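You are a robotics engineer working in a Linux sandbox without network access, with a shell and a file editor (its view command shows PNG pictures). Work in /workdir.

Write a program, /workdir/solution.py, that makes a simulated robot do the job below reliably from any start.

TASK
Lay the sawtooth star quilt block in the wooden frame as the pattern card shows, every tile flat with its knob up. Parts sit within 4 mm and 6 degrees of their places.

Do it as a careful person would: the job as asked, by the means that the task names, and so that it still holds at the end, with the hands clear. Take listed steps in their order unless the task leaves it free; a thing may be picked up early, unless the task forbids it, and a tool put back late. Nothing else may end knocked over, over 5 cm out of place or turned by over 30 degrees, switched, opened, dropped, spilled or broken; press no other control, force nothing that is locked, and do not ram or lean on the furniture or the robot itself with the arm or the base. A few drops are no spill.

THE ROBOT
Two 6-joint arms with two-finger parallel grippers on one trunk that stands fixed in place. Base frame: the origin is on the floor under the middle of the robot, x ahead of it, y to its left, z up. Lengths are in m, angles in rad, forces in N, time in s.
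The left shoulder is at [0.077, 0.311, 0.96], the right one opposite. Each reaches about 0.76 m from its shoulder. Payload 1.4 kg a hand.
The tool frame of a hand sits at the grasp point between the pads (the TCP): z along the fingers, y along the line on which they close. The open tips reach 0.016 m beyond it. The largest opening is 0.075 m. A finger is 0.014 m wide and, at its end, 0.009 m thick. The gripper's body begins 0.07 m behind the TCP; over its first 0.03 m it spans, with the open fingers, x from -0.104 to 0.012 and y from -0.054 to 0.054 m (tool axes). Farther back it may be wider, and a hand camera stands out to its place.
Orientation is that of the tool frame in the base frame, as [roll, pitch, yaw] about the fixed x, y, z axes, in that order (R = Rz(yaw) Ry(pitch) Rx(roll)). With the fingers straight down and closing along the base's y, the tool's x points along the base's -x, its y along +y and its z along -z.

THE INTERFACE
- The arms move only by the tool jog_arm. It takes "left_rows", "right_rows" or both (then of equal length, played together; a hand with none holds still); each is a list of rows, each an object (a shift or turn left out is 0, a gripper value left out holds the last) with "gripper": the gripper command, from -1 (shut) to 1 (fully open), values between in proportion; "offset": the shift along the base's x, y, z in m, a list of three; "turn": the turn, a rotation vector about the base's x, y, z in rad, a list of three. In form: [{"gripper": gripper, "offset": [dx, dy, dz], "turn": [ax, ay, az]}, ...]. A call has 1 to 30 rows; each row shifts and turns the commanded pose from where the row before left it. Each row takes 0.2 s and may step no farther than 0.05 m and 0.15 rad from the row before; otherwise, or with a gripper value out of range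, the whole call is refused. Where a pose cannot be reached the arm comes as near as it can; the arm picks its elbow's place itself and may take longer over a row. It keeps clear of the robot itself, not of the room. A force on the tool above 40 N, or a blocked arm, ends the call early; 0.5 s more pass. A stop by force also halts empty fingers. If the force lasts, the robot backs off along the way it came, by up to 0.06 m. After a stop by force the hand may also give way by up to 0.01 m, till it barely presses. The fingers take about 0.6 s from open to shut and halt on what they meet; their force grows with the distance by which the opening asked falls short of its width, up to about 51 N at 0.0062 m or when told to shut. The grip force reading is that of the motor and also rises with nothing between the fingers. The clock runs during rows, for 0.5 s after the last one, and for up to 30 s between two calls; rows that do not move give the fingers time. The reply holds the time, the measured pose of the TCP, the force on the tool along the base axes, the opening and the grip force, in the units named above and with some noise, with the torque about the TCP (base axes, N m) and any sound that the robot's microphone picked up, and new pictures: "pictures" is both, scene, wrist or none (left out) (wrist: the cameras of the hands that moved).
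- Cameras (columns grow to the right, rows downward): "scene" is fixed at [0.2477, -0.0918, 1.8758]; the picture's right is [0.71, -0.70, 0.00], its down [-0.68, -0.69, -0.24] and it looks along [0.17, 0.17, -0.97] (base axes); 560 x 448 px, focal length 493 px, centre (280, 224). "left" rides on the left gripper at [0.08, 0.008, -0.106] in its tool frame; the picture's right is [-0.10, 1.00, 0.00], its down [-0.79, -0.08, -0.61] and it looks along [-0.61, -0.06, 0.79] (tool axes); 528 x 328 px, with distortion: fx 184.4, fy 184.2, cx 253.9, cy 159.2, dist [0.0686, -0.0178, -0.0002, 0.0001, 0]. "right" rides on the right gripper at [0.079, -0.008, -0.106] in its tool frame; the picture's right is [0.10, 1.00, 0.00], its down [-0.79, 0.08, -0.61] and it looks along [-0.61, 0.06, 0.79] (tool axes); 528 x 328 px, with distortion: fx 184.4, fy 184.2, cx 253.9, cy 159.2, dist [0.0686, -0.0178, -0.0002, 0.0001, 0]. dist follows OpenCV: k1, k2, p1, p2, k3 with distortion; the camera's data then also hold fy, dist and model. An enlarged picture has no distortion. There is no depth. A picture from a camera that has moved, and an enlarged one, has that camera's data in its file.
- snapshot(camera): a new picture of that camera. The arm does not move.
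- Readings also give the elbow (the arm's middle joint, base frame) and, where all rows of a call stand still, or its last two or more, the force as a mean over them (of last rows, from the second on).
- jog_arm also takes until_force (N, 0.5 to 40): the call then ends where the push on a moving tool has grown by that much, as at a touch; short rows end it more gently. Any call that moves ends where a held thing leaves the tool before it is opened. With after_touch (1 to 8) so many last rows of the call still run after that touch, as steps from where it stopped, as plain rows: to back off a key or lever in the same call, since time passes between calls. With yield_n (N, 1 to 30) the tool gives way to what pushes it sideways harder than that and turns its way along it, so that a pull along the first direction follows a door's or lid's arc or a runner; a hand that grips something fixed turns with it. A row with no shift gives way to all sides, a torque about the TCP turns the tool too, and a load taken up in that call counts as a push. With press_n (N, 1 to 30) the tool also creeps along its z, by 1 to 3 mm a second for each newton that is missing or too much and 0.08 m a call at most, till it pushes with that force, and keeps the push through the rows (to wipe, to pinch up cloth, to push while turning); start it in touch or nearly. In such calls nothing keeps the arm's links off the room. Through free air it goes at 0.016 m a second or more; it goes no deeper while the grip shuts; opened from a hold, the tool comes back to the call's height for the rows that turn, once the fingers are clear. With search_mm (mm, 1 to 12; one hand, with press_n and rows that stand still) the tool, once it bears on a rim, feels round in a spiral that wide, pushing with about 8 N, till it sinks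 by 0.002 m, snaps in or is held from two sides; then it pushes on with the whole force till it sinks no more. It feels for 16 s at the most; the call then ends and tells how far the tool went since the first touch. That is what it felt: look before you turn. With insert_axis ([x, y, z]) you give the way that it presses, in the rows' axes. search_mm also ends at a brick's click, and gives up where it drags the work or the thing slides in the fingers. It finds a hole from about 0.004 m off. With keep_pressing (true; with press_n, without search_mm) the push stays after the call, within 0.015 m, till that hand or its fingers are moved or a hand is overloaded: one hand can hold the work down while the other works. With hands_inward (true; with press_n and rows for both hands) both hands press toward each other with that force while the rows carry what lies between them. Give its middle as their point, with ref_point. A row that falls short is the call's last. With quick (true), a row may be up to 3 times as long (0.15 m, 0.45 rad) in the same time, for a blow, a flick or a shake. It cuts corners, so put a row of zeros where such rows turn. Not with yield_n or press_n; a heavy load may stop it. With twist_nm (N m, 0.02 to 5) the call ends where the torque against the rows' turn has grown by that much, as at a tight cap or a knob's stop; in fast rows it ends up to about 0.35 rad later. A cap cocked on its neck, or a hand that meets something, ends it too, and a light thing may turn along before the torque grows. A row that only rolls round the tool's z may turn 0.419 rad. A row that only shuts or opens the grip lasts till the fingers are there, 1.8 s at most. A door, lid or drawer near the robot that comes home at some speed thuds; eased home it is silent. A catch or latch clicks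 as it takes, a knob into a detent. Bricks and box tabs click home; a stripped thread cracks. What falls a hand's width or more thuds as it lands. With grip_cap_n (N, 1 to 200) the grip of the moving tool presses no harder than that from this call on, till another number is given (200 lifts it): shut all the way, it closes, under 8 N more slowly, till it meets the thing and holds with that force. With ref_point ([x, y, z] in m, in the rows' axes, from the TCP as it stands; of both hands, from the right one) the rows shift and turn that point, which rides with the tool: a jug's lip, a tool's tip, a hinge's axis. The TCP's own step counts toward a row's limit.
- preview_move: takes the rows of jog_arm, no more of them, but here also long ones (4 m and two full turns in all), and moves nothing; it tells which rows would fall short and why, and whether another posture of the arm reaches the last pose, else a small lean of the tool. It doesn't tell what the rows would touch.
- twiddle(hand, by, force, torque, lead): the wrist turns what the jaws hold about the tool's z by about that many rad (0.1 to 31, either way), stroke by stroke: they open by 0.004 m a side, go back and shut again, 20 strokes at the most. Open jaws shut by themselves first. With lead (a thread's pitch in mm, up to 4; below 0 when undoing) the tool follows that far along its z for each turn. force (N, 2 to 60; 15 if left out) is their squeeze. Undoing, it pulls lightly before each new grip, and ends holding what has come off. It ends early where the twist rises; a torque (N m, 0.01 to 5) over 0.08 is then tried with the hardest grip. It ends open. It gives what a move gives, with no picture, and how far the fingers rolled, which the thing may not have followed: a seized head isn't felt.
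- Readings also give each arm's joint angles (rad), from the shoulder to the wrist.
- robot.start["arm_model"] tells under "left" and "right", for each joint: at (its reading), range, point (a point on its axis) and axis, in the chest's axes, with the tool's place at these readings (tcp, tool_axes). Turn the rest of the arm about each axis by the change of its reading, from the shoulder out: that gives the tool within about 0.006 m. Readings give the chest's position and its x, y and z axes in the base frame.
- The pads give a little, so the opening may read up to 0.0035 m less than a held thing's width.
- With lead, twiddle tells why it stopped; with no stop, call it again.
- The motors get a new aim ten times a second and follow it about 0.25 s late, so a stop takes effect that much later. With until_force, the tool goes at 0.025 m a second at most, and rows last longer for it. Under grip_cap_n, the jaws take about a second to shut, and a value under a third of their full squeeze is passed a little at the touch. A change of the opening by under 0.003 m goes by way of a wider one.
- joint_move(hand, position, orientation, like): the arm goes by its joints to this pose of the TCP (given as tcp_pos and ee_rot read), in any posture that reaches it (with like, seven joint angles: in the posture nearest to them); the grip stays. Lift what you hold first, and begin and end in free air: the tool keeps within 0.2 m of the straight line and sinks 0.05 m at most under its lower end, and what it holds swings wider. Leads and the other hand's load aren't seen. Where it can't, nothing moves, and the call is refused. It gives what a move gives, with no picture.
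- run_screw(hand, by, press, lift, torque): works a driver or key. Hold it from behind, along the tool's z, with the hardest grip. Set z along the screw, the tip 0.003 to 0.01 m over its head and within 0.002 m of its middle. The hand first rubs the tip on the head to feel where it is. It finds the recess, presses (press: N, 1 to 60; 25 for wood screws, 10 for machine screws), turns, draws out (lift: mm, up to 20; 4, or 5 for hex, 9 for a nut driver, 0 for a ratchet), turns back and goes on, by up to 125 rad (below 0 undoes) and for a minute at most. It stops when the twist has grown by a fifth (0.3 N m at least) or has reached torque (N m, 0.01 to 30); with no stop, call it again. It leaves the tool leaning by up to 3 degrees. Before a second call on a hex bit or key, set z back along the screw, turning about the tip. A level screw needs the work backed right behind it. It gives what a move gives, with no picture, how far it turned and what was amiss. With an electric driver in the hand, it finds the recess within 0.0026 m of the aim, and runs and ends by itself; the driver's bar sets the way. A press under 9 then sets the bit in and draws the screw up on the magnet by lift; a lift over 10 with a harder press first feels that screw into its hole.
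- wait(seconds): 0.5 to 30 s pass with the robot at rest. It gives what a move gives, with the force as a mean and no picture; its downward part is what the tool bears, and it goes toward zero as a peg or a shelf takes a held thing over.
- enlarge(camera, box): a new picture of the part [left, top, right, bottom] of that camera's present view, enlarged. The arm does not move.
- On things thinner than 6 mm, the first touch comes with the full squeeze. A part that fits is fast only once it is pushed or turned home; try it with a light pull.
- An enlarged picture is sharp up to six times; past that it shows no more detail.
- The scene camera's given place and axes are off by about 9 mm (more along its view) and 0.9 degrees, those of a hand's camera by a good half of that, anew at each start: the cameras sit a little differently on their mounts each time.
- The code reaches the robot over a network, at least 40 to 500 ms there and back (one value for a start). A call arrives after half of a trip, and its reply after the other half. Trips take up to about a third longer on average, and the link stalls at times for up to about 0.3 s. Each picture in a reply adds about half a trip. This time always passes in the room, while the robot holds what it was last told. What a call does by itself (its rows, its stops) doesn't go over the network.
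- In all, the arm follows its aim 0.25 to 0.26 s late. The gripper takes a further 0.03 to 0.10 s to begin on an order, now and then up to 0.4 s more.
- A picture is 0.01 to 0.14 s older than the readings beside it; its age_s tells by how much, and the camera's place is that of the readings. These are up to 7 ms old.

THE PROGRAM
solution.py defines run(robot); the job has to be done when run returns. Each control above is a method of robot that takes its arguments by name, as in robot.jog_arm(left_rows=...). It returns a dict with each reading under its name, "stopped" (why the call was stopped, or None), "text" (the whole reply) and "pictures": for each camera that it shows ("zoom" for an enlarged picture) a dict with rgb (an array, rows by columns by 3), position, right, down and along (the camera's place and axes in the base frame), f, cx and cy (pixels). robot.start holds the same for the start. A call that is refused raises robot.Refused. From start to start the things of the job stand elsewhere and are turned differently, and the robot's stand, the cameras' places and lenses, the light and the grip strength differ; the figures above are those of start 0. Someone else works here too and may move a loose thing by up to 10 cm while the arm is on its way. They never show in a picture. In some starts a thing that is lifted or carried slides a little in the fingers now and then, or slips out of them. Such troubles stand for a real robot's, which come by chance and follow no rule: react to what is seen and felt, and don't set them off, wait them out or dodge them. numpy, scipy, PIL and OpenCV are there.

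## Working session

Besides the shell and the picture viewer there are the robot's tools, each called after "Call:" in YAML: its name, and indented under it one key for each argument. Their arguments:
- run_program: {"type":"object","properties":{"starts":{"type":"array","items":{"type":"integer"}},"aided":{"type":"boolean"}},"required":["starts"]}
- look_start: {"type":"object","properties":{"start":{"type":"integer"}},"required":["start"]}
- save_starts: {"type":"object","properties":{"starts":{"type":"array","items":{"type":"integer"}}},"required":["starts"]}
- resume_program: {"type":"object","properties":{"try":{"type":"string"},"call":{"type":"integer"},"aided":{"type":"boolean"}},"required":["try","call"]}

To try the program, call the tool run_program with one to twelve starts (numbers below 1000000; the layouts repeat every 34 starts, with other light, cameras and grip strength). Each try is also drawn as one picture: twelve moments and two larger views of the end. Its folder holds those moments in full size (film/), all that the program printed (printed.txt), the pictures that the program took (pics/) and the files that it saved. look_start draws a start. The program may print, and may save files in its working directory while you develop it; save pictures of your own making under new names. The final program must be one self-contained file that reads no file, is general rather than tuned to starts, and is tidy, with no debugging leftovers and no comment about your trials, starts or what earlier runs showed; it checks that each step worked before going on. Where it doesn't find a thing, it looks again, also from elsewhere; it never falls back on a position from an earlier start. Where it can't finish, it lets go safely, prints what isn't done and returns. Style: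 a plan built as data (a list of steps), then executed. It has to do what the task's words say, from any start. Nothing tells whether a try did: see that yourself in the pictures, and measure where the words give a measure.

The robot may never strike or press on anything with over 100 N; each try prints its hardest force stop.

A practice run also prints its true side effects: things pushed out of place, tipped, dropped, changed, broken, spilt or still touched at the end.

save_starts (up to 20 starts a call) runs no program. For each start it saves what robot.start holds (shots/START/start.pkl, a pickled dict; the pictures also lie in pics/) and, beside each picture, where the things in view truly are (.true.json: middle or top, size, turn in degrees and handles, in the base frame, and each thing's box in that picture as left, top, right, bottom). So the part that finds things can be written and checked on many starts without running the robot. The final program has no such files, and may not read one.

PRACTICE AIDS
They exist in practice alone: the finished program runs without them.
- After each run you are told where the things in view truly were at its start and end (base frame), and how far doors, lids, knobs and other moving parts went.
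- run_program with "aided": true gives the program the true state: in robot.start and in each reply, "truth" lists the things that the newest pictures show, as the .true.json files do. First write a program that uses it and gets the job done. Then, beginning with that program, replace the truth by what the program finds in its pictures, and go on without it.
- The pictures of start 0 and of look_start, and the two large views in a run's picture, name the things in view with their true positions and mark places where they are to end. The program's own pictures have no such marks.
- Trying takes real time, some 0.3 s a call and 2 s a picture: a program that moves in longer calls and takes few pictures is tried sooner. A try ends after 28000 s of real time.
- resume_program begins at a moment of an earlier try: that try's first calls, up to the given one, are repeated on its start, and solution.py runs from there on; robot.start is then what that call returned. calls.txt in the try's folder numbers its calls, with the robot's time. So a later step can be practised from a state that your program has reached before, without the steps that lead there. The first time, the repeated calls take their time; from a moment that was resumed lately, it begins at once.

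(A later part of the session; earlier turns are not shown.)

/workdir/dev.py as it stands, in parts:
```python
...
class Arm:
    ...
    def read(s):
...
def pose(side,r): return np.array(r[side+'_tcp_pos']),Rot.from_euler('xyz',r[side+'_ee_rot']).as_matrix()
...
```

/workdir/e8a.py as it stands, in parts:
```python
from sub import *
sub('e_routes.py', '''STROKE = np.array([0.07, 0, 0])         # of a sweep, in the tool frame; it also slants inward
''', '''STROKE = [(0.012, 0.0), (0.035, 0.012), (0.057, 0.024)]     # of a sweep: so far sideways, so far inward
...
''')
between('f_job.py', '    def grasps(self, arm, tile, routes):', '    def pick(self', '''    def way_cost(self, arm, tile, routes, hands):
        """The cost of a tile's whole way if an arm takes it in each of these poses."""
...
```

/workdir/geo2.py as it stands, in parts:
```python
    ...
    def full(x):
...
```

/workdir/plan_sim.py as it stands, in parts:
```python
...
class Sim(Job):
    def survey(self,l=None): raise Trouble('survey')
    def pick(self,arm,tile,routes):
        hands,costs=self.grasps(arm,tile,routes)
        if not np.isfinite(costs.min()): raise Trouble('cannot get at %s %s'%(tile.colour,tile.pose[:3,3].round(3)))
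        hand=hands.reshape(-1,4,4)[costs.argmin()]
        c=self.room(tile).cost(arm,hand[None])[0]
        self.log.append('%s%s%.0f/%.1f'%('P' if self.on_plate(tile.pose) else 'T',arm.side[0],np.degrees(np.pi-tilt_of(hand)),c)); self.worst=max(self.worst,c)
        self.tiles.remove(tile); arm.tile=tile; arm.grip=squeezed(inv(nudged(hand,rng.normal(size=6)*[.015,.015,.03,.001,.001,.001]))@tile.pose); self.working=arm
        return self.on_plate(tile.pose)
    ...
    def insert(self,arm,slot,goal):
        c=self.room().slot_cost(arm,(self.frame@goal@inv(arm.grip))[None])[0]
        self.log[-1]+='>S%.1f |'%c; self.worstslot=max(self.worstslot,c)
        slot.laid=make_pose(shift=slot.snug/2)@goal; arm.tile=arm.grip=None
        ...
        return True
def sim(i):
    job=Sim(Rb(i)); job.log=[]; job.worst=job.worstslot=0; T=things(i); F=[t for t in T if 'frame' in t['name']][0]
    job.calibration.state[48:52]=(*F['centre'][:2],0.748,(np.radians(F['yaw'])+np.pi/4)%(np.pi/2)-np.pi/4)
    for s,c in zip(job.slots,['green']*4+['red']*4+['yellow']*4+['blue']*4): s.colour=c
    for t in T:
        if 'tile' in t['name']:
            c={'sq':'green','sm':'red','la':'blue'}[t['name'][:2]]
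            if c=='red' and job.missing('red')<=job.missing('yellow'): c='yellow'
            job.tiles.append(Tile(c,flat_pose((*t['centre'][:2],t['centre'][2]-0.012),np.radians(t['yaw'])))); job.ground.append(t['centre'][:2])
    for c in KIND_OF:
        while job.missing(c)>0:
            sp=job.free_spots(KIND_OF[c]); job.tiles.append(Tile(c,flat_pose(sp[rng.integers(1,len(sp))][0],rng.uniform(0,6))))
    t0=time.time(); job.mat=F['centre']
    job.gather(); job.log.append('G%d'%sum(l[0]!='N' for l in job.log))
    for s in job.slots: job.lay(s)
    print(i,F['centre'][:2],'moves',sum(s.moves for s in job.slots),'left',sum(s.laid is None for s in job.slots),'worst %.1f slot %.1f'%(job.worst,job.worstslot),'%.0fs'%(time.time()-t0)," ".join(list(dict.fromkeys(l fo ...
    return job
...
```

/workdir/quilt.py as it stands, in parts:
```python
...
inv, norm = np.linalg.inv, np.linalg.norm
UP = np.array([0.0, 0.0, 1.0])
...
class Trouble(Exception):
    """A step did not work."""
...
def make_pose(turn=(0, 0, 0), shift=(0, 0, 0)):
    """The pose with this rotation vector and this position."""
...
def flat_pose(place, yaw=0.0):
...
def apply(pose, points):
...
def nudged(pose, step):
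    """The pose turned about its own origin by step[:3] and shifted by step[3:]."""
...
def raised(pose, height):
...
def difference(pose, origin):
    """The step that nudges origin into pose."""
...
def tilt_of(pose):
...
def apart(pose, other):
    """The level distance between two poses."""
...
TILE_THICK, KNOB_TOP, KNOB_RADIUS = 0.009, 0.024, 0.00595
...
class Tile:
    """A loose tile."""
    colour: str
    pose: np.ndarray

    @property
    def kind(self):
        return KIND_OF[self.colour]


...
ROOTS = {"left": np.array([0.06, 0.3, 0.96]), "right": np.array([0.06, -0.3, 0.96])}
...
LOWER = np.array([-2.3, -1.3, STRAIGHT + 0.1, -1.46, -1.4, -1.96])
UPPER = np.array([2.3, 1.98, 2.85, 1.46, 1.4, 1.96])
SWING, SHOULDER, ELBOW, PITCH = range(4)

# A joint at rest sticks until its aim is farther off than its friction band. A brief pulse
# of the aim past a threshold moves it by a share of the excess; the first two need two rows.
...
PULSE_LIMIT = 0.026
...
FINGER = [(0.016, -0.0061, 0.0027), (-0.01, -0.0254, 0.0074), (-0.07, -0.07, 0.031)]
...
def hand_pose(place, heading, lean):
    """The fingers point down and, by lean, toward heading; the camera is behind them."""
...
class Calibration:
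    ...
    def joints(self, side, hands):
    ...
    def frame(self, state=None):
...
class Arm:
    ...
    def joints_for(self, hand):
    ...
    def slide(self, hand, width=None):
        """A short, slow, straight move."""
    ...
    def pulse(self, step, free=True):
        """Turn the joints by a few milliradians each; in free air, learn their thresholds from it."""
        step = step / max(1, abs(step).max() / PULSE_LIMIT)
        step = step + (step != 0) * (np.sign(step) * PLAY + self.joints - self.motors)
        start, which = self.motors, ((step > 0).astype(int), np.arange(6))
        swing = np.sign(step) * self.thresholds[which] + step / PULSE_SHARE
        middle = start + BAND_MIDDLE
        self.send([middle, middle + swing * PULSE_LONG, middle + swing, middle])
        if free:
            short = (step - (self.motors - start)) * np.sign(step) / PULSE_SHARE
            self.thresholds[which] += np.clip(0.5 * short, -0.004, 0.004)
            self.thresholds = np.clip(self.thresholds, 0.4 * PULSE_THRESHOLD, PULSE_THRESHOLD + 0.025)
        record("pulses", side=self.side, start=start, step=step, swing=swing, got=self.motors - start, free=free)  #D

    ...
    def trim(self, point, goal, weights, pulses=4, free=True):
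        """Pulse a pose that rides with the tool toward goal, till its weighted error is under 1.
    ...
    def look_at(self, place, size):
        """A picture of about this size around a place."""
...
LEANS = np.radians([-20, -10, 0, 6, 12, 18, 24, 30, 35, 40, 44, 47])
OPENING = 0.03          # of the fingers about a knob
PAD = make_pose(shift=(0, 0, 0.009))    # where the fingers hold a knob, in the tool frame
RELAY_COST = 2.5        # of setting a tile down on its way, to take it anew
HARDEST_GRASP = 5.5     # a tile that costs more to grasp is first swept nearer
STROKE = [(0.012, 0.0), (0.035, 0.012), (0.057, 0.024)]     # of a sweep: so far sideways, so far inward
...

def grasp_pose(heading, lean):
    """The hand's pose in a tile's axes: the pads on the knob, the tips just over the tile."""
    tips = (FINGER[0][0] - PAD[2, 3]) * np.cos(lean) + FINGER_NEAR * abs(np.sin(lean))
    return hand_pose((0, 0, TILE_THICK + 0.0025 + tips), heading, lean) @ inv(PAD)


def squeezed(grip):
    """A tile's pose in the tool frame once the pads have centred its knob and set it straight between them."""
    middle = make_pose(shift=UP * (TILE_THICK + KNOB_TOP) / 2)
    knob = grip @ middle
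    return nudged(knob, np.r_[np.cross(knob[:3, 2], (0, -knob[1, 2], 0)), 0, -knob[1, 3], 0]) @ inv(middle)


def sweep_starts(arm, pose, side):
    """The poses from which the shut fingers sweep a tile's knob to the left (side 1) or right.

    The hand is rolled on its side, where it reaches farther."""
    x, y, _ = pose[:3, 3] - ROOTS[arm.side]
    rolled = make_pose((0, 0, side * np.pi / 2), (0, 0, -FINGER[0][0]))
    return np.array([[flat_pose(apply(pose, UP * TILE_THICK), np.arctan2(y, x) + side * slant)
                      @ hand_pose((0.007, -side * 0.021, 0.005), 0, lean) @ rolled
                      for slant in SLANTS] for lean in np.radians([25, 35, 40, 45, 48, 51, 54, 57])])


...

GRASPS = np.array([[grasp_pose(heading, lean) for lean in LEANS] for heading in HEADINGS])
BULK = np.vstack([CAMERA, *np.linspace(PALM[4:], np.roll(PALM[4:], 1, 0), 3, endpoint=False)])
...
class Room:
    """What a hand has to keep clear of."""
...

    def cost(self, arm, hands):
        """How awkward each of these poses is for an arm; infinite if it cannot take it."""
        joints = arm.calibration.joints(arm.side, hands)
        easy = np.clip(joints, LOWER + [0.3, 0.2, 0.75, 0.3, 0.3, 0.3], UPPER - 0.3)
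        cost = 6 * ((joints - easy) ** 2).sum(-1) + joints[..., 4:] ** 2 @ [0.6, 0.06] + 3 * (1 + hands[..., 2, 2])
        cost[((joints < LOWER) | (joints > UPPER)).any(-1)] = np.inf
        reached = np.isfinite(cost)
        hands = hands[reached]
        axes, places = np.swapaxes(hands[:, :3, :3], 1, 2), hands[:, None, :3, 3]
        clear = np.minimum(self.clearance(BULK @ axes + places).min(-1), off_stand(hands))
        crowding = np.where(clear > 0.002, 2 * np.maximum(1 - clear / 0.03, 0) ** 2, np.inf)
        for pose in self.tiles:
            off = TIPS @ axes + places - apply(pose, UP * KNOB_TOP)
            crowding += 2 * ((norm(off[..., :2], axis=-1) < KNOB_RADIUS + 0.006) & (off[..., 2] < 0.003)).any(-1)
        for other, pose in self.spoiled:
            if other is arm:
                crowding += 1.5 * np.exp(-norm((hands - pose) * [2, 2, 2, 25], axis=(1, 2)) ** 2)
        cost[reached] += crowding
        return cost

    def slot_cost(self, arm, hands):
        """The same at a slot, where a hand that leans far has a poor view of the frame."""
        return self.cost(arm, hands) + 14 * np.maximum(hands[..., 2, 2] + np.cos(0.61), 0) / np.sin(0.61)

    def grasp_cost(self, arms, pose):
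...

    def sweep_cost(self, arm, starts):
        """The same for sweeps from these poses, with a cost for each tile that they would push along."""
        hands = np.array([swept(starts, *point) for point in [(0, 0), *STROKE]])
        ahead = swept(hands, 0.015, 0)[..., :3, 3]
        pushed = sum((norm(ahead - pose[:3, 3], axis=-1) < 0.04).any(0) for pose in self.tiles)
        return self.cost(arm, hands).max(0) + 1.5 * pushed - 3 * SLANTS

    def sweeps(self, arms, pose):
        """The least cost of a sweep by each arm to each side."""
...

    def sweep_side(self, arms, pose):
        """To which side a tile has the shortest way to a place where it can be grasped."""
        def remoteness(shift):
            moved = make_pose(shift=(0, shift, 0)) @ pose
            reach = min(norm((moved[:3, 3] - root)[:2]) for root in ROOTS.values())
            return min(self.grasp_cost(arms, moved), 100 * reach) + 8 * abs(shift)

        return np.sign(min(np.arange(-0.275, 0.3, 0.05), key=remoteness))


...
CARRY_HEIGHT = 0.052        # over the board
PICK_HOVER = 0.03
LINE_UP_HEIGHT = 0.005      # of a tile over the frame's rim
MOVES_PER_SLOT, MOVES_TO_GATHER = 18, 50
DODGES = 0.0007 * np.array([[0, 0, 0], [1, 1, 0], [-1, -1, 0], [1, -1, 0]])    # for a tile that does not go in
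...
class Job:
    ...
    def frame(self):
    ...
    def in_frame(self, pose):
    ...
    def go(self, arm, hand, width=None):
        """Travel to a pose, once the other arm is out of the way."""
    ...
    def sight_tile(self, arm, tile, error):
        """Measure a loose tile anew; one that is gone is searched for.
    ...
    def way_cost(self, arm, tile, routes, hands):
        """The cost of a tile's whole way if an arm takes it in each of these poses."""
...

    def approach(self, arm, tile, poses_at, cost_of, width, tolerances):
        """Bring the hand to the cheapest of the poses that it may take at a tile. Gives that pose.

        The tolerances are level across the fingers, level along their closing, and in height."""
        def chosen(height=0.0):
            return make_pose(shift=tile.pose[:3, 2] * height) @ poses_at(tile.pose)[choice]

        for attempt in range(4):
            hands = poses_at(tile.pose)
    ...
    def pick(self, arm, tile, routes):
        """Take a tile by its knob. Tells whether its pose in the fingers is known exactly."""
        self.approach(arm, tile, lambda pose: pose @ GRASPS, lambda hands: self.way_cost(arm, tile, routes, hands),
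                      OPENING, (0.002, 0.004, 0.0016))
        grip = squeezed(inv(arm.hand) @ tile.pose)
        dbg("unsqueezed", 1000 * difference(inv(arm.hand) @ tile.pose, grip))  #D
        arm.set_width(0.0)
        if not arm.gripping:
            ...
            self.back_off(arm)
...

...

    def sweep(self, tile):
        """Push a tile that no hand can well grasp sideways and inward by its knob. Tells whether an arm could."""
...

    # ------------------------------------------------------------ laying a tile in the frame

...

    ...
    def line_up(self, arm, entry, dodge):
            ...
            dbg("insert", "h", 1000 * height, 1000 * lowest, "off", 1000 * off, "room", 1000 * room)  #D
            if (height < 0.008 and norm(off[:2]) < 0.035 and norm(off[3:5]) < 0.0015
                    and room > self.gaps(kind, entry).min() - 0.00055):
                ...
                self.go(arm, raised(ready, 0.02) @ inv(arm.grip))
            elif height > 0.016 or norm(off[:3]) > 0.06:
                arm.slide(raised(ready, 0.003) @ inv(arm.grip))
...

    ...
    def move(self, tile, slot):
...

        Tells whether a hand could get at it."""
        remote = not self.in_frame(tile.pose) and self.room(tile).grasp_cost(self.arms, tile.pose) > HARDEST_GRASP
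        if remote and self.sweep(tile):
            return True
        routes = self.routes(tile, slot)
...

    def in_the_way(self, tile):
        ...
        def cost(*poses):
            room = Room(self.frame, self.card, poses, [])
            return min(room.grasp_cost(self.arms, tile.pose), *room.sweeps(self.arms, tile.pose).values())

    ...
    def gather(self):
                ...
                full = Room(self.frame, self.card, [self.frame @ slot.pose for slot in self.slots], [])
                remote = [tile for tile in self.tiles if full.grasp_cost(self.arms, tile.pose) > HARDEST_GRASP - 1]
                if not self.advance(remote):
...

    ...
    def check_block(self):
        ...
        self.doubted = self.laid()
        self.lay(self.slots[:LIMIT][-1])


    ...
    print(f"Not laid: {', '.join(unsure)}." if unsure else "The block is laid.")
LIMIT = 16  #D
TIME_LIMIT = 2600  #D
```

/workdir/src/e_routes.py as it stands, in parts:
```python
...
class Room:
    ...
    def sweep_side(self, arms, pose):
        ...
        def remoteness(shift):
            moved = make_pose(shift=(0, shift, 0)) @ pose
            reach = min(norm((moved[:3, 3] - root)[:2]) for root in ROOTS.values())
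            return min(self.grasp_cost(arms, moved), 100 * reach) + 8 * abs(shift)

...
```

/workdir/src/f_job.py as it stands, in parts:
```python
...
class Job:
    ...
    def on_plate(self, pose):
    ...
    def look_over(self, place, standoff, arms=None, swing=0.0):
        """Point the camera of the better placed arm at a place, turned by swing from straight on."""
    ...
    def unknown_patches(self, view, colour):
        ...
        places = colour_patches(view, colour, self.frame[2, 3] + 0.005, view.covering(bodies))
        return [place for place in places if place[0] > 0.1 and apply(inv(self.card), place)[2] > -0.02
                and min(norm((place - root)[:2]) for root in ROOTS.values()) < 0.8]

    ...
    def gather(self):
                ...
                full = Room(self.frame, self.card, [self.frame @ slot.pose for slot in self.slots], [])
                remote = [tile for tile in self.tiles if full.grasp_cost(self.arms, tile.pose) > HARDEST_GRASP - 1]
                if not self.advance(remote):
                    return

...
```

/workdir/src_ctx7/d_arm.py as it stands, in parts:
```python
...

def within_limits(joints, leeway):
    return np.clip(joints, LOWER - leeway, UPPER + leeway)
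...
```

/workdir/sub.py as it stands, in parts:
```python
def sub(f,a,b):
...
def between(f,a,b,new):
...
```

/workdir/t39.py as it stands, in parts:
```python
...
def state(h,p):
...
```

```bash
cd /workdir && cp -r src src_ctx8 && cat > e1.py <<'EOF'
from sub import *
sub('b_things.py','''    colour: str
    pose: np.ndarray

    @property''','''    colour: str
    pose: np.ndarray
    stalls: int = 0     # how often it has not come along when drawn inward

    @property''')
# arm
sub('d_arm.py','''SWING, SHOULDER, ELBOW, PITCH = range(4)
''','''SWING, SHOULDER, ELBOW, PITCH = range(4)
WELL_BENT, STRETCHED = 1.3, 0.85    # the straighter the elbow, the less finely it can be set
''')
sub('d_arm.py','''        if free:
            short''','''        if free and start[ELBOW] > STRETCHED:
            short''')
# routes
between('e_routes.py','HARDEST_GRASP = 5.5','def grasp_pose','''EASY_GRASP, HARDEST_GRASP = 3.2, 5.5    # a tile that costs more to grasp is first drawn in, or swept aside

# Shoves: the way of the shut fingertips from the foot of a tile's knob, outward, to the left and up.
# A draw is short, so that a tile which catches on something is not tipped over.
DRAW, SWEEP_LEFT, SWEEP_RIGHT = 0, 1, -1
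STROKES = {DRAW: [(0.013, 0, 0.02), (0.013, 0, 0.004), (-0.003, 0, 0.004)],
           **{way: [(0.007, -0.023 * way, 0.005), (0.007, -0.009 * way, 0.005), (-0.007, 0.026 * way, 0.005)]
              for way in (SWEEP_LEFT, SWEEP_RIGHT)}}
SHOVE_LEANS = np.radians([25, 35, 40, 45, 48, 51, 54, 57, 60, 62])


''')
between('e_routes.py','def sweep_starts','GRASPS = np.array','''def shoves(arm, pose, way):
    """The hand's poses in shoves of a tile, by the point of the stroke, the variant and the lean.

    The hand is rolled on its side, where it reaches farther. The later variants of a sweep slant more inward."""
    x, y, _ = pose[:3, 3] - ROOTS[arm.side]
    variants = [(1, 0), (-1, 0)] if way == DRAW else [(way, slant) for slant in (0, 0.15, 0.3)]
    return np.array([[[flat_pose(apply(pose, UP * TILE_THICK), np.arctan2(y, x) + side * slant)
                       @ hand_pose(point, 0, lean) @ make_pose((0, 0, side * np.pi / 2), -UP * FINGER[0][0])
                       for lean in SHOVE_LEANS] for side, slant in variants] for point in STROKES[way]])


''')
sub('e_routes.py','''        easy = np.clip(joints, LOWER + [0.3, 0.2, 0.75, 0.3, 0.3, 0.3], UPPER - 0.3)
        cost = 6 * ((joints - easy) ** 2).sum(-1) + joints[..., 4:] ** 2 @ [0.6, 0.06] + 3 * (1 + hands[..., 2, 2])
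''','''        easy = np.clip(joints, LOWER + [0.3, 0.2, 0, 0.3, 0.3, 0.3], UPPER - 0.3)
        cost = 6 * ((joints - easy) ** 2).sum(-1) + joints[..., 4:] ** 2 @ [0.6, 0.06] + 3 * (1 + hands[..., 2, 2])
        cost += fineness * np.maximum(WELL_BENT - joints[..., ELBOW], 0) ** 2
''')
sub('e_routes.py','def cost(self, arm, hands):','def cost(self, arm, hands, fineness=4):')
sub('e_routes.py','''        """The same at a slot, where a hand that leans far has a poor view of the frame."""
        return self.cost(arm, hands) +''','''        """The same at a slot, where the hand has to be set finely, and has a poor view if it leans far."""
        return self.cost(arm, hands, 12) +''')
between('e_routes.py','    def sweep_cost','    def sweep_side','''    def shove_cost(self, arm, hands):
        """The same for shoves through these poses, with a cost for each other tile that they would push."""
        start, end = hands[[0, -1]][..., :3, 3]
        pushed = sum(norm(end + 0.3 * (end - start) - pose[:3, 3], axis=-1) < 0.04 for pose in self.tiles)
        return self.cost(arm, hands).max(0) + 1.5 * pushed - 0.4 * np.arange(len(end))[:, None] * (len(end) > 2)

    def shove_costs(self, arms, pose, ways):
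        """The least cost of a shove by each arm in each of these ways."""
        return {(arm, way): self.shove_cost(arm, shoves(arm, pose, way)).min() for arm in arms for way in ways}

''')
EOF
python3 e1.py && python3 build.py && cat > t60.py <<'EOF'
import quilt as Q
from quilt import *
from truth import things,start
Q.dbg=lambda *a:None
class Rb:
    def __init__(s,i): s.start=start(i)
job=Job(Rb(0)); job.calibration.state[48:52]=(0.52,-0.09,0.748,0)
room=Room(job.frame,None,[],[]); full=Room(job.frame,None,[job.frame@s.pose for s in job.slots],[]); arm=job.arms[1]
for y in (-0.33,-0.15):
  for r in np.arange(0.62,0.77,0.01):
    x=0.06+np.sqrt(r*r-(y+0.3)**2); p=flat_pose((x,y,0.74),0.1)
    c=room.cost(arm,p@GRASPS); i=np.unravel_index(c.argmin(),c.shape); q=arm.calibration.joints(arm.side,(p@GRASPS)[i])
    o='%.2f x%.3f grasp %.1f full %.1f lean %.0f q2 %.2f'%(r,x,c.min(),full.cost(arm,p@GRASPS).min(),np.degrees(LEANS[i[1]]),q[2])
    for way in (0,1):
        h=shoves(arm,p,way); c=room.shove_cost(arm,h); i=np.unravel_index(c.argmin(),c.shape)
        o+=' | %.1f v%d lean %.0f q2 %.2f'%(c.min(),i[0],np.degrees(SHOVE_LEANS[i[1]]),arm.calibration.joints(arm.side,h[1][i])[2])
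    print(o)
EOF
OMP_NUM_THREADS=1 python3 t60.py
```

```text
0.62 x0.679 grasp 1.0 full 1.0 lean 40 q2 1.05 | 0.8 v0 lean 35 q2 1.11 | 0.3 v2 lean 45 q2 1.20
0.63 x0.689 grasp 1.2 full 1.2 lean 44 q2 1.10 | 0.9 v0 lean 40 q2 1.18 | 0.5 v2 lean 45 q2 1.12
0.64 x0.699 grasp 1.4 full 1.4 lean 44 q2 1.00 | 1.0 v0 lean 40 q2 1.09 | 0.7 v2 lean 45 q2 1.02
0.65 x0.709 grasp 1.7 full 1.7 lean 44 q2 0.89 | 1.1 v0 lean 45 q2 1.14 | 0.9 v1 lean 45 q2 1.08
0.66 x0.719 grasp 2.2 full 2.2 lean 47 q2 0.90 | 1.3 v0 lean 45 q2 1.05 | 1.1 v1 lean 48 q2 1.07
0.67 x0.729 grasp 2.7 full 2.7 lean 47 q2 0.76 | 1.5 v0 lean 45 q2 0.95 | 1.4 v0 lean 45 q2 1.00
0.68 x0.739 grasp 3.6 full 3.6 lean 47 q2 0.58 | 1.8 v0 lean 48 q2 0.93 | 1.7 v0 lean 48 q2 0.99
0.69 x0.749 grasp inf full inf lean -20 q2 -2.51 | 2.2 v0 lean 48 q2 0.81 | 2.0 v0 lean 48 q2 0.88
0.70 x0.759 grasp inf full inf lean -20 q2 -2.63 | 2.7 v1 lean 51 q2 0.78 | 2.4 v0 lean 51 q2 0.85
0.71 x0.769 grasp inf full inf lean -20 q2 -2.76 | 3.4 v0 lean 54 q2 0.73 | 3.1 v0 lean 54 q2 0.81
0.72 x0.779 grasp inf full inf lean -20 q2 -2.88 | 4.3 v0 lean 57 q2 0.67 | 3.9 v0 lean 54 q2 0.65
0.73 x0.789 grasp inf full inf lean -20 q2 -3.00 | 5.8 v0 lean 57 q2 0.42 | 4.9 v0 lean 57 q2 0.58
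0.74 x0.799 grasp inf full inf lean -20 q2 -3.13 | inf v0 lean 25 q2 -0.71 | 6.7 v0 lean 60 q2 0.45
0.75 x0.809 grasp inf full inf lean -20 q2 -3.26 | inf v0 lean 25 q2 -0.80 | inf v0 lean 25 q2 -0.75
0.76 x0.819 grasp inf full inf lean -20 q2 -3.39 | inf v0 lean 25 q2 -0.90 | inf v0 lean 25 q2 -0.85
0.77 x0.829 grasp inf full inf lean -20 q2 -3.52 | inf v0 lean 25 q2 -1.00 | inf v0 lean 25 q2 -0.94
0.62 x0.662 grasp 1.4 full 1.7 lean 40 q2 1.05 | 0.8 v0 lean 35 q2 1.11 | 0.5 v2 lean 40 q2 1.07
0.63 x0.672 grasp 1.7 full 2.1 lean 40 q2 0.94 | 1.0 v0 lean 35 q2 1.02 | 0.8 v1 lean 40 q2 1.12
0.64 x0.682 grasp 2.1 full 2.3 lean 40 q2 0.82 | 1.2 v0 lean 40 q2 1.09 | 1.0 v1 lean 40 q2 1.03
0.65 x0.692 grasp 2.6 full 2.6 lean 47 q2 0.89 | 1.4 v0 lean 40 q2 0.99 | 1.3 v0 lean 40 q2 1.04
0.66 x0.703 grasp 3.2 full 3.2 lean 47 q2 0.75 | 1.7 v0 lean 40 q2 0.88 | 1.5 v0 lean 40 q2 0.94
0.67 x0.713 grasp 4.1 full 4.1 lean 47 q2 0.56 | 2.2 v0 lean 45 q2 0.95 | 2.0 v0 lean 40 q2 0.82
0.68 x0.723 grasp inf full inf lean -20 q2 -2.40 | 2.6 v0 lean 45 q2 0.83 | 2.3 v0 lean 45 q2 0.89
0.69 x0.733 grasp inf full inf lean -20 q2 -2.52 | 2.6 v0 lean 48 q2 0.81 | 2.4 v0 lean 48 q2 0.88
0.70 x0.744 grasp inf full inf lean -20 q2 -2.64 | 2.7 v0 lean 51 q2 0.78 | 2.7 v0 lean 48 q2 0.74
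0.71 x0.754 grasp inf full inf lean -20 q2 -2.76 | 3.4 v0 lean 54 q2 0.73 | 3.1 v0 lean 54 q2 0.81
0.72 x0.764 grasp inf full inf lean -20 q2 -2.88 | 4.3 v0 lean 57 q2 0.67 | 3.9 v0 lean 54 q2 0.65
0.73 x0.774 grasp inf full inf lean -20 q2 -3.01 | 5.8 v0 lean 57 q2 0.42 | 4.9 v0 lean 57 q2 0.58
0.74 x0.785 grasp inf full inf lean -20 q2 -3.14 | inf v0 lean 25 q2 -0.71 | 6.7 v0 lean 60 q2 0.45
0.75 x0.795 grasp inf full inf lean -20 q2 -3.27 | inf v0 lean 25 q2 -0.80 | inf v0 lean 25 q2 -0.75
0.76 x0.805 grasp inf full inf lean -20 q2 -3.39 | inf v0 lean 25 q2 -0.90 | inf v0 lean 25 q2 -0.85
0.77 x0.815 grasp inf full inf lean -20 q2 -3.53 | inf v0 lean 25 q2 -1.00 | inf v0 lean 25 q2 -0.94
```

```bash
cd /workdir && cat > e2.py <<'EOF'
from sub import *
sub('e_routes.py','EASY_GRASP, HARDEST_GRASP = 3.2, 5.5','EASY_GRASP, HARDEST_GRASP = 2.8, 5.5')
sub('e_routes.py','''def squeezed(grip):''','''def run_up(hand):
    """The pose from which a hand slides in to this one: higher, and the farther back the more it leans."""
    return make_pose(shift=UP * HOVER - hand[:3, 2] * [0.02, 0.02, 0]) @ hand


def squeezed(grip):''')
sub('e_routes.py','''OPENING = 0.03 ''','''HOVER = 0.03            # of a hand over its place at a tile
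OPENING = 0.03 ''')
sub('f_job.py','PICK_HOVER = 0.03\n','')
between('f_job.py','    def approach(self','        grip = squeezed(','''    def hover(self, arm, tile, poses_at, costs_at, width):
        """Bring the hand over the cheapest of the poses that it may take at a tile. Gives that pose's index."""
        for attempt in range(4):
            hands = poses_at(tile.pose)
            costs = costs_at(tile.pose) + min(attempt, 1) * norm(hands[..., :3, :3] - arm.hand[:3, :3], axis=(-1, -2))
            if not np.isfinite(costs.min()):
                raise Trouble(f"the {arm.side} arm cannot get at the {tile.colour} tile")
            choice = np.unravel_index(costs.argmin(), costs.shape)
            off = difference(run_up(hands[choice]), arm.hand)
            if attempt and norm(off[:3]) < 0.3 and norm(off[3:5]) < 0.014:
                dbg("grasp", arm.side, costs.min(), np.degrees(np.pi - tilt_of(inv(tile.pose) @ hands[choice])), arm.joints_for(hands[choice]))  #D
                return choice
            self.go(arm, run_up(hands[choice]), width)
            self.sight_tile(arm, tile, 0.015)
        self.spoiled.append((arm, hands[choice]))
        raise Trouble(f"the {arm.side} hand does not come over the {tile.colour} tile")

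    def straddle(self, arm, tile, grasp):
        """Bring the open fingers about a tile's knob; grasp is their pose in the tile's axes.

        The hand is trimmed into place; on a stretched arm it slides in anew till it is near enough."""
        stretched = arm.joints_for(tile.pose @ grasp)[ELBOW] < STRETCHED
        across, along, _ = grasp[:3, 1]
        axes = (tile.pose @ flat_pose((0, 0, 0), np.arctan2(-across, along)))[:3, :3].T
        tolerances = [0.06, 0.1, 0.1, 0.003, 0.006, 0.0028] if stretched else [0.025, 0.08, 0.08, 0.002, 0.004, 0.0016]
        weights = block_diag(axes, axes) / np.array(tolerances)[:, None]
        allowance = UP * (-0.001 if stretched else 0.003)
        arm.slide(make_pose(shift=allowance) @ tile.pose @ grasp)
        for rounds_left in (3, 2, 1, 0):
            self.sight_tile(arm, tile, 0.005)
            error = difference(tile.pose @ grasp @ PAD, arm.hand @ PAD)
            dbg("pick error", stretched, norm(weights @ error), 1000 * axes @ error[:3], 1000 * axes @ error[3:])  #D
            if norm(error[3:]) > 0.025:
                raise Trouble(f"the {tile.colour} tile has moved")
            if norm(weights @ error) < 1.4 or not rounds_left:
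                return
            if stretched:
                allowance = allowance + 0.5 * np.clip(error[3:], -0.005, 0.005)
                arm.slide(run_up(tile.pose @ grasp))
                arm.slide(make_pose(shift=allowance) @ tile.pose @ grasp)
            else:
                arm.trim(PAD, tile.pose @ grasp @ PAD, weights, 3)

    def pick(self, arm, tile, routes):
        """Take a tile by its knob. Tells whether its pose in the fingers is known exactly."""
        choice = self.hover(arm, tile, lambda pose: pose @ GRASPS,
                            lambda pose: self.way_cost(arm, tile, routes, pose @ GRASPS), OPENING)
        self.straddle(arm, tile, GRASPS[choice])
''')
between('f_job.py','    def sweep(self, tile):','    # ------------------------------------------------------------ laying a tile','''    def shove(self, tile, detours):
        """Push a tile by its knob, in the way that is cheapest with its detour. Tells whether an arm could."""
        costs = self.room(tile).shove_costs(self.arms, tile.pose, detours)
        arm, way = min(costs, key=lambda option: costs[option] + detours[option[1]])
        dbg("shove", tile.colour, 1000 * tile.pose[:3, 3], detours, way, arm.side, costs[arm, way])  #D
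        if not np.isfinite(costs[arm, way]):
            return False
        choice = self.hover(arm, tile, lambda pose: shoves(arm, pose, way)[0],
                            lambda pose: self.room(tile).shove_cost(arm, shoves(arm, pose, way)), 0.0)
        before = tile.pose
        _, touch, end = stroke = shoves(arm, before, way)[:, *choice]
        for hand in stroke:
            arm.slide(hand)
            dbg("stroke off", 1000 * (inv(flat_pose((0, 0, 0), arm.joints[0]))[:3, :3] @ difference(arm.hand @ make_pose(shift=(0, 0, 0.016)), hand @ make_pose(shift=(0, 0, 0.016)))[3:]), arm.joints[2])  #D
            arm.look_at(before[:3, 3], 0.17)  #D
        arm.slide(raised(arm.hand, HOVER))
        tile.pose = nudged(before, difference(end, touch) * [0, 0, 0, 0.7, 0.7, 0])
        self.sight_tile(arm, tile, 0.015)
        dbg("SHOVED r", way, 1000 * norm((before[:3, 3] - ROOTS[arm.side])[:2]), 1000 * norm((tile.pose[:3, 3] - ROOTS[arm.side])[:2]), 1000 * difference(tile.pose, before))  #D
        if apart(tile.pose, before) < 0.006:
            tile.stalls += 1
            self.spoiled.append((arm, touch))
        return True

    def bring_in(self, tile):
        """Shove a tile that lies too far out to be grasped well. Tells whether that was needed and possible."""
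        if self.in_frame(tile.pose):
            return False
        room, bare = self.room(tile), Room(self.frame, self.card, [], [])
        if tile.stalls < 2 and bare.grasp_cost(self.arms, tile.pose) > EASY_GRASP and self.shove(tile, {DRAW: 0}):
            return True
        if room.grasp_cost(self.arms, tile.pose) < HARDEST_GRASP:
            return False
        side = room.sweep_side(self.arms, tile.pose)
        return self.shove(tile, {side: 0, -side: 4})

''')
sub('f_job.py','''        remote = not self.in_frame(tile.pose) and self.room(tile).grasp_cost(self.arms, tile.pose) > HARDEST_GRASP
        if remote and self.sweep(tile):
''','''        if self.bring_in(tile):
''')
sub('f_job.py','''*room.sweeps(self.arms, tile.pose).values())''','''*room.shove_costs(self.arms, tile.pose, STROKES).values())''')
sub('e_routes.py','return np.sign(min(np.arange(-0.275, 0.3, 0.05), key=remoteness))','return SWEEP_LEFT if min(np.arange(-0.275, 0.3, 0.05), key=remoteness) > 0 else SWEEP_RIGHT')
sub('f_job.py','''norm(off[:2]) < 0.035 and''','''norm(off[:2]) < 0.045 and''')
sub('f_job.py','''elif height > 0.016 or norm(off[:3]) > 0.06:''','''elif height > 0.016 or norm(off[:2]) > 0.045 or abs(off[2]) > 0.06:''')
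sub('f_job.py','> HARDEST_GRASP - 1]','> EASY_GRASP]')
s=open('src/f_job.py').read().replace('PICK_HOVER','HOVER'); open('src/f_job.py','w').write(s)
EOF
python3 e2.py && cat > build.py <<'EOF'
import glob,re,sys
s=''.join(open(f).read() for f in sorted(glob.glob('/workdir/src/[a-z]_*.py'))).rstrip('\n')+'\n'
open('/workdir/quilt.py','w').write(s)
t=''.join(l for l in s.splitlines(True) if not l.rstrip().endswith('#D')).replace('[:LIMIT]','')
t=re.sub(r'\n{4,}','\n\n\n',t).rstrip('\n')+'\n'
open('/workdir/final.py','w').write(t)
compile(t,'final.py','exec')
assert not re.search(r'dbg|record\(|LIMIT\b(?<!PULSE_LIMIT)|debug',t)
EOF
python3 build.py; python3 --version; awk 'length>120' final.py | wc -l; wc -l final.py
```

```text
Python 3.13.15
3
1772 final.py
```

```bash
cd /workdir && cat > e3.py <<'EOF'
from sub import *
sub('f_job.py','''        choice = self.hover(arm, tile, lambda pose: shoves(arm, pose, way)[0],
                            lambda pose: self.room(tile).shove_cost(arm, shoves(arm, pose, way)), 0.0)
''','''        variant, lean = self.hover(arm, tile, lambda pose: shoves(arm, pose, way)[0],
                                   lambda pose: self.room(tile).shove_cost(arm, shoves(arm, pose, way)), 0.0)
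''')
sub('f_job.py','[:, *choice]','[:, variant, lean]')
sub('d_arm.py','''def within_limits(''','''def reach_to(place):
    """The level distance of a place from the nearer arm's root."""
    return min(norm((place - root)[:2]) for root in ROOTS.values())


def within_limits(''')
sub('f_job.py','''        return [place for place in places if place[0] > 0.1 and apply(inv(self.card), place)[2] > -0.02
                and min(norm((place - root)[:2]) for root in ROOTS.values()) < 0.8]''','''        return [place for place in places
                if place[0] > 0.1 and reach_to(place) < 0.8 and apply(inv(self.card), place)[2] > -0.02]''')
sub('e_routes.py','''            reach = min(norm((moved[:3, 3] - root)[:2]) for root in ROOTS.values())
            return min(self.grasp_cost(arms, moved), 100 * reach) + 8 * abs(shift)''','''            return min(self.grasp_cost(arms, moved), 100 * reach_to(moved[:3, 3])) + 8 * abs(shift)''')
between('f_job.py','    def bring_in(self','    # ------------------------------------------------------------ laying a tile','''    def worth_drawing(self, tile):
        """Whether a tile is hard to grasp just because it lies far out, and may yet come along."""
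        return (tile.stalls < 2 and reach_to(tile.pose[:3, 3]) > 0.62
                and Room(self.frame, self.card, [], []).grasp_cost(self.arms, tile.pose) > EASY_GRASP)

    def bring_in(self, tile):
        """Shove a tile that cannot well be grasped where it lies. Tells whether that was needed and possible."""
        if self.worth_drawing(tile) and self.shove(tile, {DRAW: 0}):
            return True
        room = self.room(tile)
        if room.grasp_cost(self.arms, tile.pose) < HARDEST_GRASP:
            return False
        side = room.sweep_side(self.arms, tile.pose)
        return self.shove(tile, {side: 0, -side: 4})

''')
sub('f_job.py','        if self.bring_in(tile):','        if not self.in_frame(tile.pose) and self.bring_in(tile):')
sub('f_job.py','''                remote = [tile for tile in self.tiles if full.grasp_cost(self.arms, tile.pose) > EASY_GRASP]
''','''                remote = [tile for tile in self.tiles
                          if self.worth_drawing(tile) or full.grasp_cost(self.arms, tile.pose) > HARDEST_GRASP - 1]
''')
EOF
python3 e3.py && python3 build.py && python3 - <<'EOF'
s=open('/workdir/plan_sim.py').read()
a=s.index("    def pick("); b=s.index("        if not np.isfinite(costs.min()): raise")
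s=s[:a]+"    def pick(self,arm,tile,routes):\n        hands=tile.pose@GRASPS; costs=self.way_cost(arm,tile,routes,hands)\n"+s[b:]
s=s.replace("self.log.append('%s%s%.0f/%.1f'%('P' if self.on_plate(tile.pose) else 'T',arm.side[0],np.degrees(np.pi-tilt_of(hand)),c));","q2=arm.joints_for(hand)[2]; self.log.append('%s%s%.0f/%.1f%s'%('P' if self.on_plate(tile.pose) else 'T',arm.side[0],np.degrees(np.pi-tilt_of(hand)),c,'*%.2f'%q2 if q2<.85 else ''));")
s=s.replace("self.log[-1]+='>S%.1f |'%c;","hand=self.frame@goal@inv(arm.grip); q2=arm.joints_for(hand)[2]; self.minq=min(getattr(self,'minq',9),q2); self.maxlean=max(getattr(self,'maxlean',0),np.degrees(np.pi-tilt_of(hand))); self.log[-1]+='>S%.1f |'%c;")
a=s.index("    def sweep("); b=s.index("def sim(i)")
s=s[:a]+'''    def look_over(self,*a,**k): return None
    def shove(self,tile,detours):
        costs=self.room(tile).shove_costs(self.arms,tile.pose,detours)
        arm,way=min(costs,key=lambda o:costs[o]+detours[o[1]])
        if not np.isfinite(costs[arm,way]): self.log.append('NO%d(%.0f %.0f)'%(way,*tile.pose[:2,3]*1000,)); return False
        H=shoves(arm,tile.pose,way); c=self.room(tile).shove_cost(arm,H); v,l=np.unravel_index(c.argmin(),c.shape); h=H[:,v,l]
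        was=tile.pose[:3,3].copy()
        d=(0.7 if way else .9)*difference(h[2],h[1])*[0,0,0,1,1,0]
        if way: d[3]*=.5
        new=nudged(tile.pose,d)
        lim=self.mat[0]+.18+.02
        if abs(new[1,3]-self.mat[1])<.35 and was[0]>=lim-.003 and new[0,3]<lim:
            if way: new[0,3]=lim
            else: new=nudged(tile.pose,d*max(was[0]-lim,0)/-d[3])
        if apart(new,tile.pose)<.006: tile.stalls+=1
        tile.pose=new
        self.log.append('W%s%+d%s %.0f/%.1f (%.0f %.0f)'%(arm.side[0],way,'' if not detours[way] else '!',np.degrees(SHOVE_LEANS[l]),c.min(),*was[:2]*1000))
        return True
'''+s[b:]
s=s.replace("'worst %.1f slot %.1f'%(job.worst,job.worstslot)","'worst %.1f slot %.1f q2 %.2f lean %.0f'%(job.worst,job.worstslot,job.minq,job.maxlean)").replace('if l[0] in "WNG"))[:20]','if l[0] in "WNG" or "*" in l))[:26]')
open('/workdir/plan_sim.py','w').write(s)
EOF
(OMP_NUM_THREADS=1 timeout 550 python3 plan_sim.py 13 26 31 29 0 2 > o1.txt 2>&1 &  OMP_NUM_THREADS=1 timeout 550 python3 plan_sim.py 23 18 24 1 3 5 > o2.txt 2>&1; wait); cat o1.txt o2.txt
```

```text
13 [0.52, -0.09] moves 32 left 0 worst 5.3 slot 1.2 q2 1.10 lean 36 14s NO0(720 -14) Wr-1 51/5.1 (720 -14) Wr+0 51/4.3 (720 -40) Wr+0 51/4.3 (720 -41) Wr-1 51/3.9 (720 -41) Wr-1 45/5.7 (720 -67) Wr-1 48/3.8 (720 -93) Tr47/5.3*0.48>T1.4 Wr+0 54/3.1 (766 -283) Wr+0 54/2.9 (752 -283) Wr+0 45/2.1 (737 -284) Wl+0 51/2.7 (742 141) Wl+0 48/2.0 (728 144) Wl+0 48/1.7 (720 146) G14 Tr44/2.4*0.81>P0.9 Tl47/3.0*0.70>P1.2 Tl47/3.3*0.65>P1.1 Tr44/2.4*0.71>P0.9
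26 [0.52, -0.09] moves 32 left 0 worst 5.1 slot 1.2 q2 1.07 lean 35 19s NO0(774 -264) Wr+1! 57/4.5 (774 -264) NO0(767 -242) Wr+1! 48/4.4 (767 -242) NO0(761 -218) Wr+1! 57/3.6 (761 -218) Wr+0 45/5.0 (753 -197) Wr+0 45/3.8 (739 -199) Wr+0 45/2.2 (724 -201) Wr+0 45/2.1 (720 -202) Wl+0 57/4.3 (735 51) Wl+0 51/3.1 (721 56) Wl+0 51/2.9 (720 57) Wl+1 48/3.8 (720 57) Wl+1 48/3.2 (720 83) Tl47/5.0*0.37>T1.2 NO0(751 -120) NO-1(751 -120) Wr+0 54/2.9 (739 -425) Wr+0 51/2.7 (725 -422) Wr+0 54/3.7 (751 -120) Wr+0 51/3.1 (737 -124) Wr+0 45/2.9 (723 -127) Wr+0 45/2.7 (720 -128) Wr-1 45/2.4 (720 -128) Wr-1 45/3.7 (720 -154)
31 [0.52, -0.19] moves 33 left 0 worst 4.1 slot 0.4 q2 1.20 lean 31 11s Wr+0 51/2.6 (757 -333) Wr+0 48/2.0 (743 -332) Wr+0 45/5.7 (750 -421) Wr+0 45/3.8 (736 -419) Wr+0 40/2.9 (722 -416) Wr+0 51/2.9 (754 -186) Wr+0 48/2.5 (740 -188) Wr+0 45/2.3 (726 -191) Wr+0 45/2.2 (720 -192) Tr44/4.1*0.59>T0.8 G10 Tr47/2.7*0.78>P1.0 Tr47/2.7*0.76>P1.0 Tr44/2.5*0.78>P0.9
29 [0.47, -0.04] moves 32 left 0 worst 3.0 slot 0.4 q2 1.24 lean 31 16s Wr+0 45/1.6 (670 -38) Tr44/3.0*0.70>T0.9 Wl+0 54/3.7 (771 239) Wl+0 51/2.7 (757 240) Wl+0 48/2.0 (742 241) G6 Tl47/2.7*0.77>P1.2
0 [0.42, 0.06] moves 32 left 0 worst 3.0 slot 0.3 q2 1.28 lean 25 15s G0 Tr40/3.0*0.68>P0.7
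2 [0.37, -0.09] moves 32 left 0 worst 0.9 slot 0.1 q2 1.25 lean 17 18s G0
23 [0.52, -0.09] moves 32 left 0 worst 2.9 slot 1.1 q2 1.08 lean 36 17s Wr+0 45/1.6 (695 -101) Wr+0 48/3.0 (747 -211) Wr+0 45/2.5 (733 -213) Wl+0 54/3.2 (754 162) Wl+0 51/2.4 (740 165) Wl+0 48/1.8 (726 168) Wl+0 48/1.6 (720 169) Wl+0 48/3.3 (700 30) Wl+0 45/2.7 (687 36) G9 Tl47/2.0*0.83>P1.2 Tr47/2.4*0.83>P1.6 Tl47/2.9*0.73>P1.3
18 [0.47, -0.04] moves 32 left 0 worst 4.9 slot 0.4 q2 1.24 lean 30 14s Wl+0 48/1.8 (740 310) Wl+0 54/3.3 (693 -15) Wr+0 45/2.9 (680 -9) Wr+0 45/2.3 (670 -13) Tr44/4.9*0.47>T0.8 G6 Tl47/2.5*0.82>P1.2
24 [0.47, -0.14] moves 32 left 0 worst 3.6 slot 0.4 q2 1.20 lean 23 12s Wr+0 45/2.1 (680 -20) Wr+0 45/1.7 (670 -25) Tr44/3.6*0.57>T0.8 Wl+0 48/2.1 (711 77) Wl+0 48/1.7 (697 82) G6 Tr40/1.5*0.85>P0.7 Tr40/2.0*0.85>P0.7 Tl47/2.7*0.84>P1.2
1 [0.47, -0.14] moves 32 left 0 worst 3.1 slot 0.3 q2 1.18 lean 24 19s Wr+0 45/1.9 (683 -39) Wr+0 40/1.7 (670 -44) Tr44/3.1*0.73>T1.2 G4
3 [0.42, 0.01] moves 32 left 0 worst 1.0 slot 0.3 q2 1.23 lean 25 18s G0
5 [0.37, -0.09] moves 32 left 0 worst 0.9 slot 0.1 q2 1.30 lean 13 20s G0
```

```bash
cd /workdir && cp quilt.py solution.py && sed -i 's/^LIMIT = 16/LIMIT = 1/; s/> HARDEST_GRASP - 1\]/> 2.0]/; s/^MOVES_PER_SLOT, MOVES_TO_GATHER = 18, 50/MOVES_PER_SLOT, MOVES_TO_GATHER = 18, 30/' solution.py && diff quilt.py solution.py
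```

```text
1138c1138
< MOVES_PER_SLOT, MOVES_TO_GATHER = 18, 50
---
> MOVES_PER_SLOT, MOVES_TO_GATHER = 18, 30
1760c1760
<                           if self.worth_drawing(tile) or full.grasp_cost(self.arms, tile.pose) > HARDEST_GRASP - 1]
---
>                           if self.worth_drawing(tile) or full.grasp_cost(self.arms, tile.pose) > 2.0]
1820c1820
< LIMIT = 16  #D
---
> LIMIT = 1  #D
```

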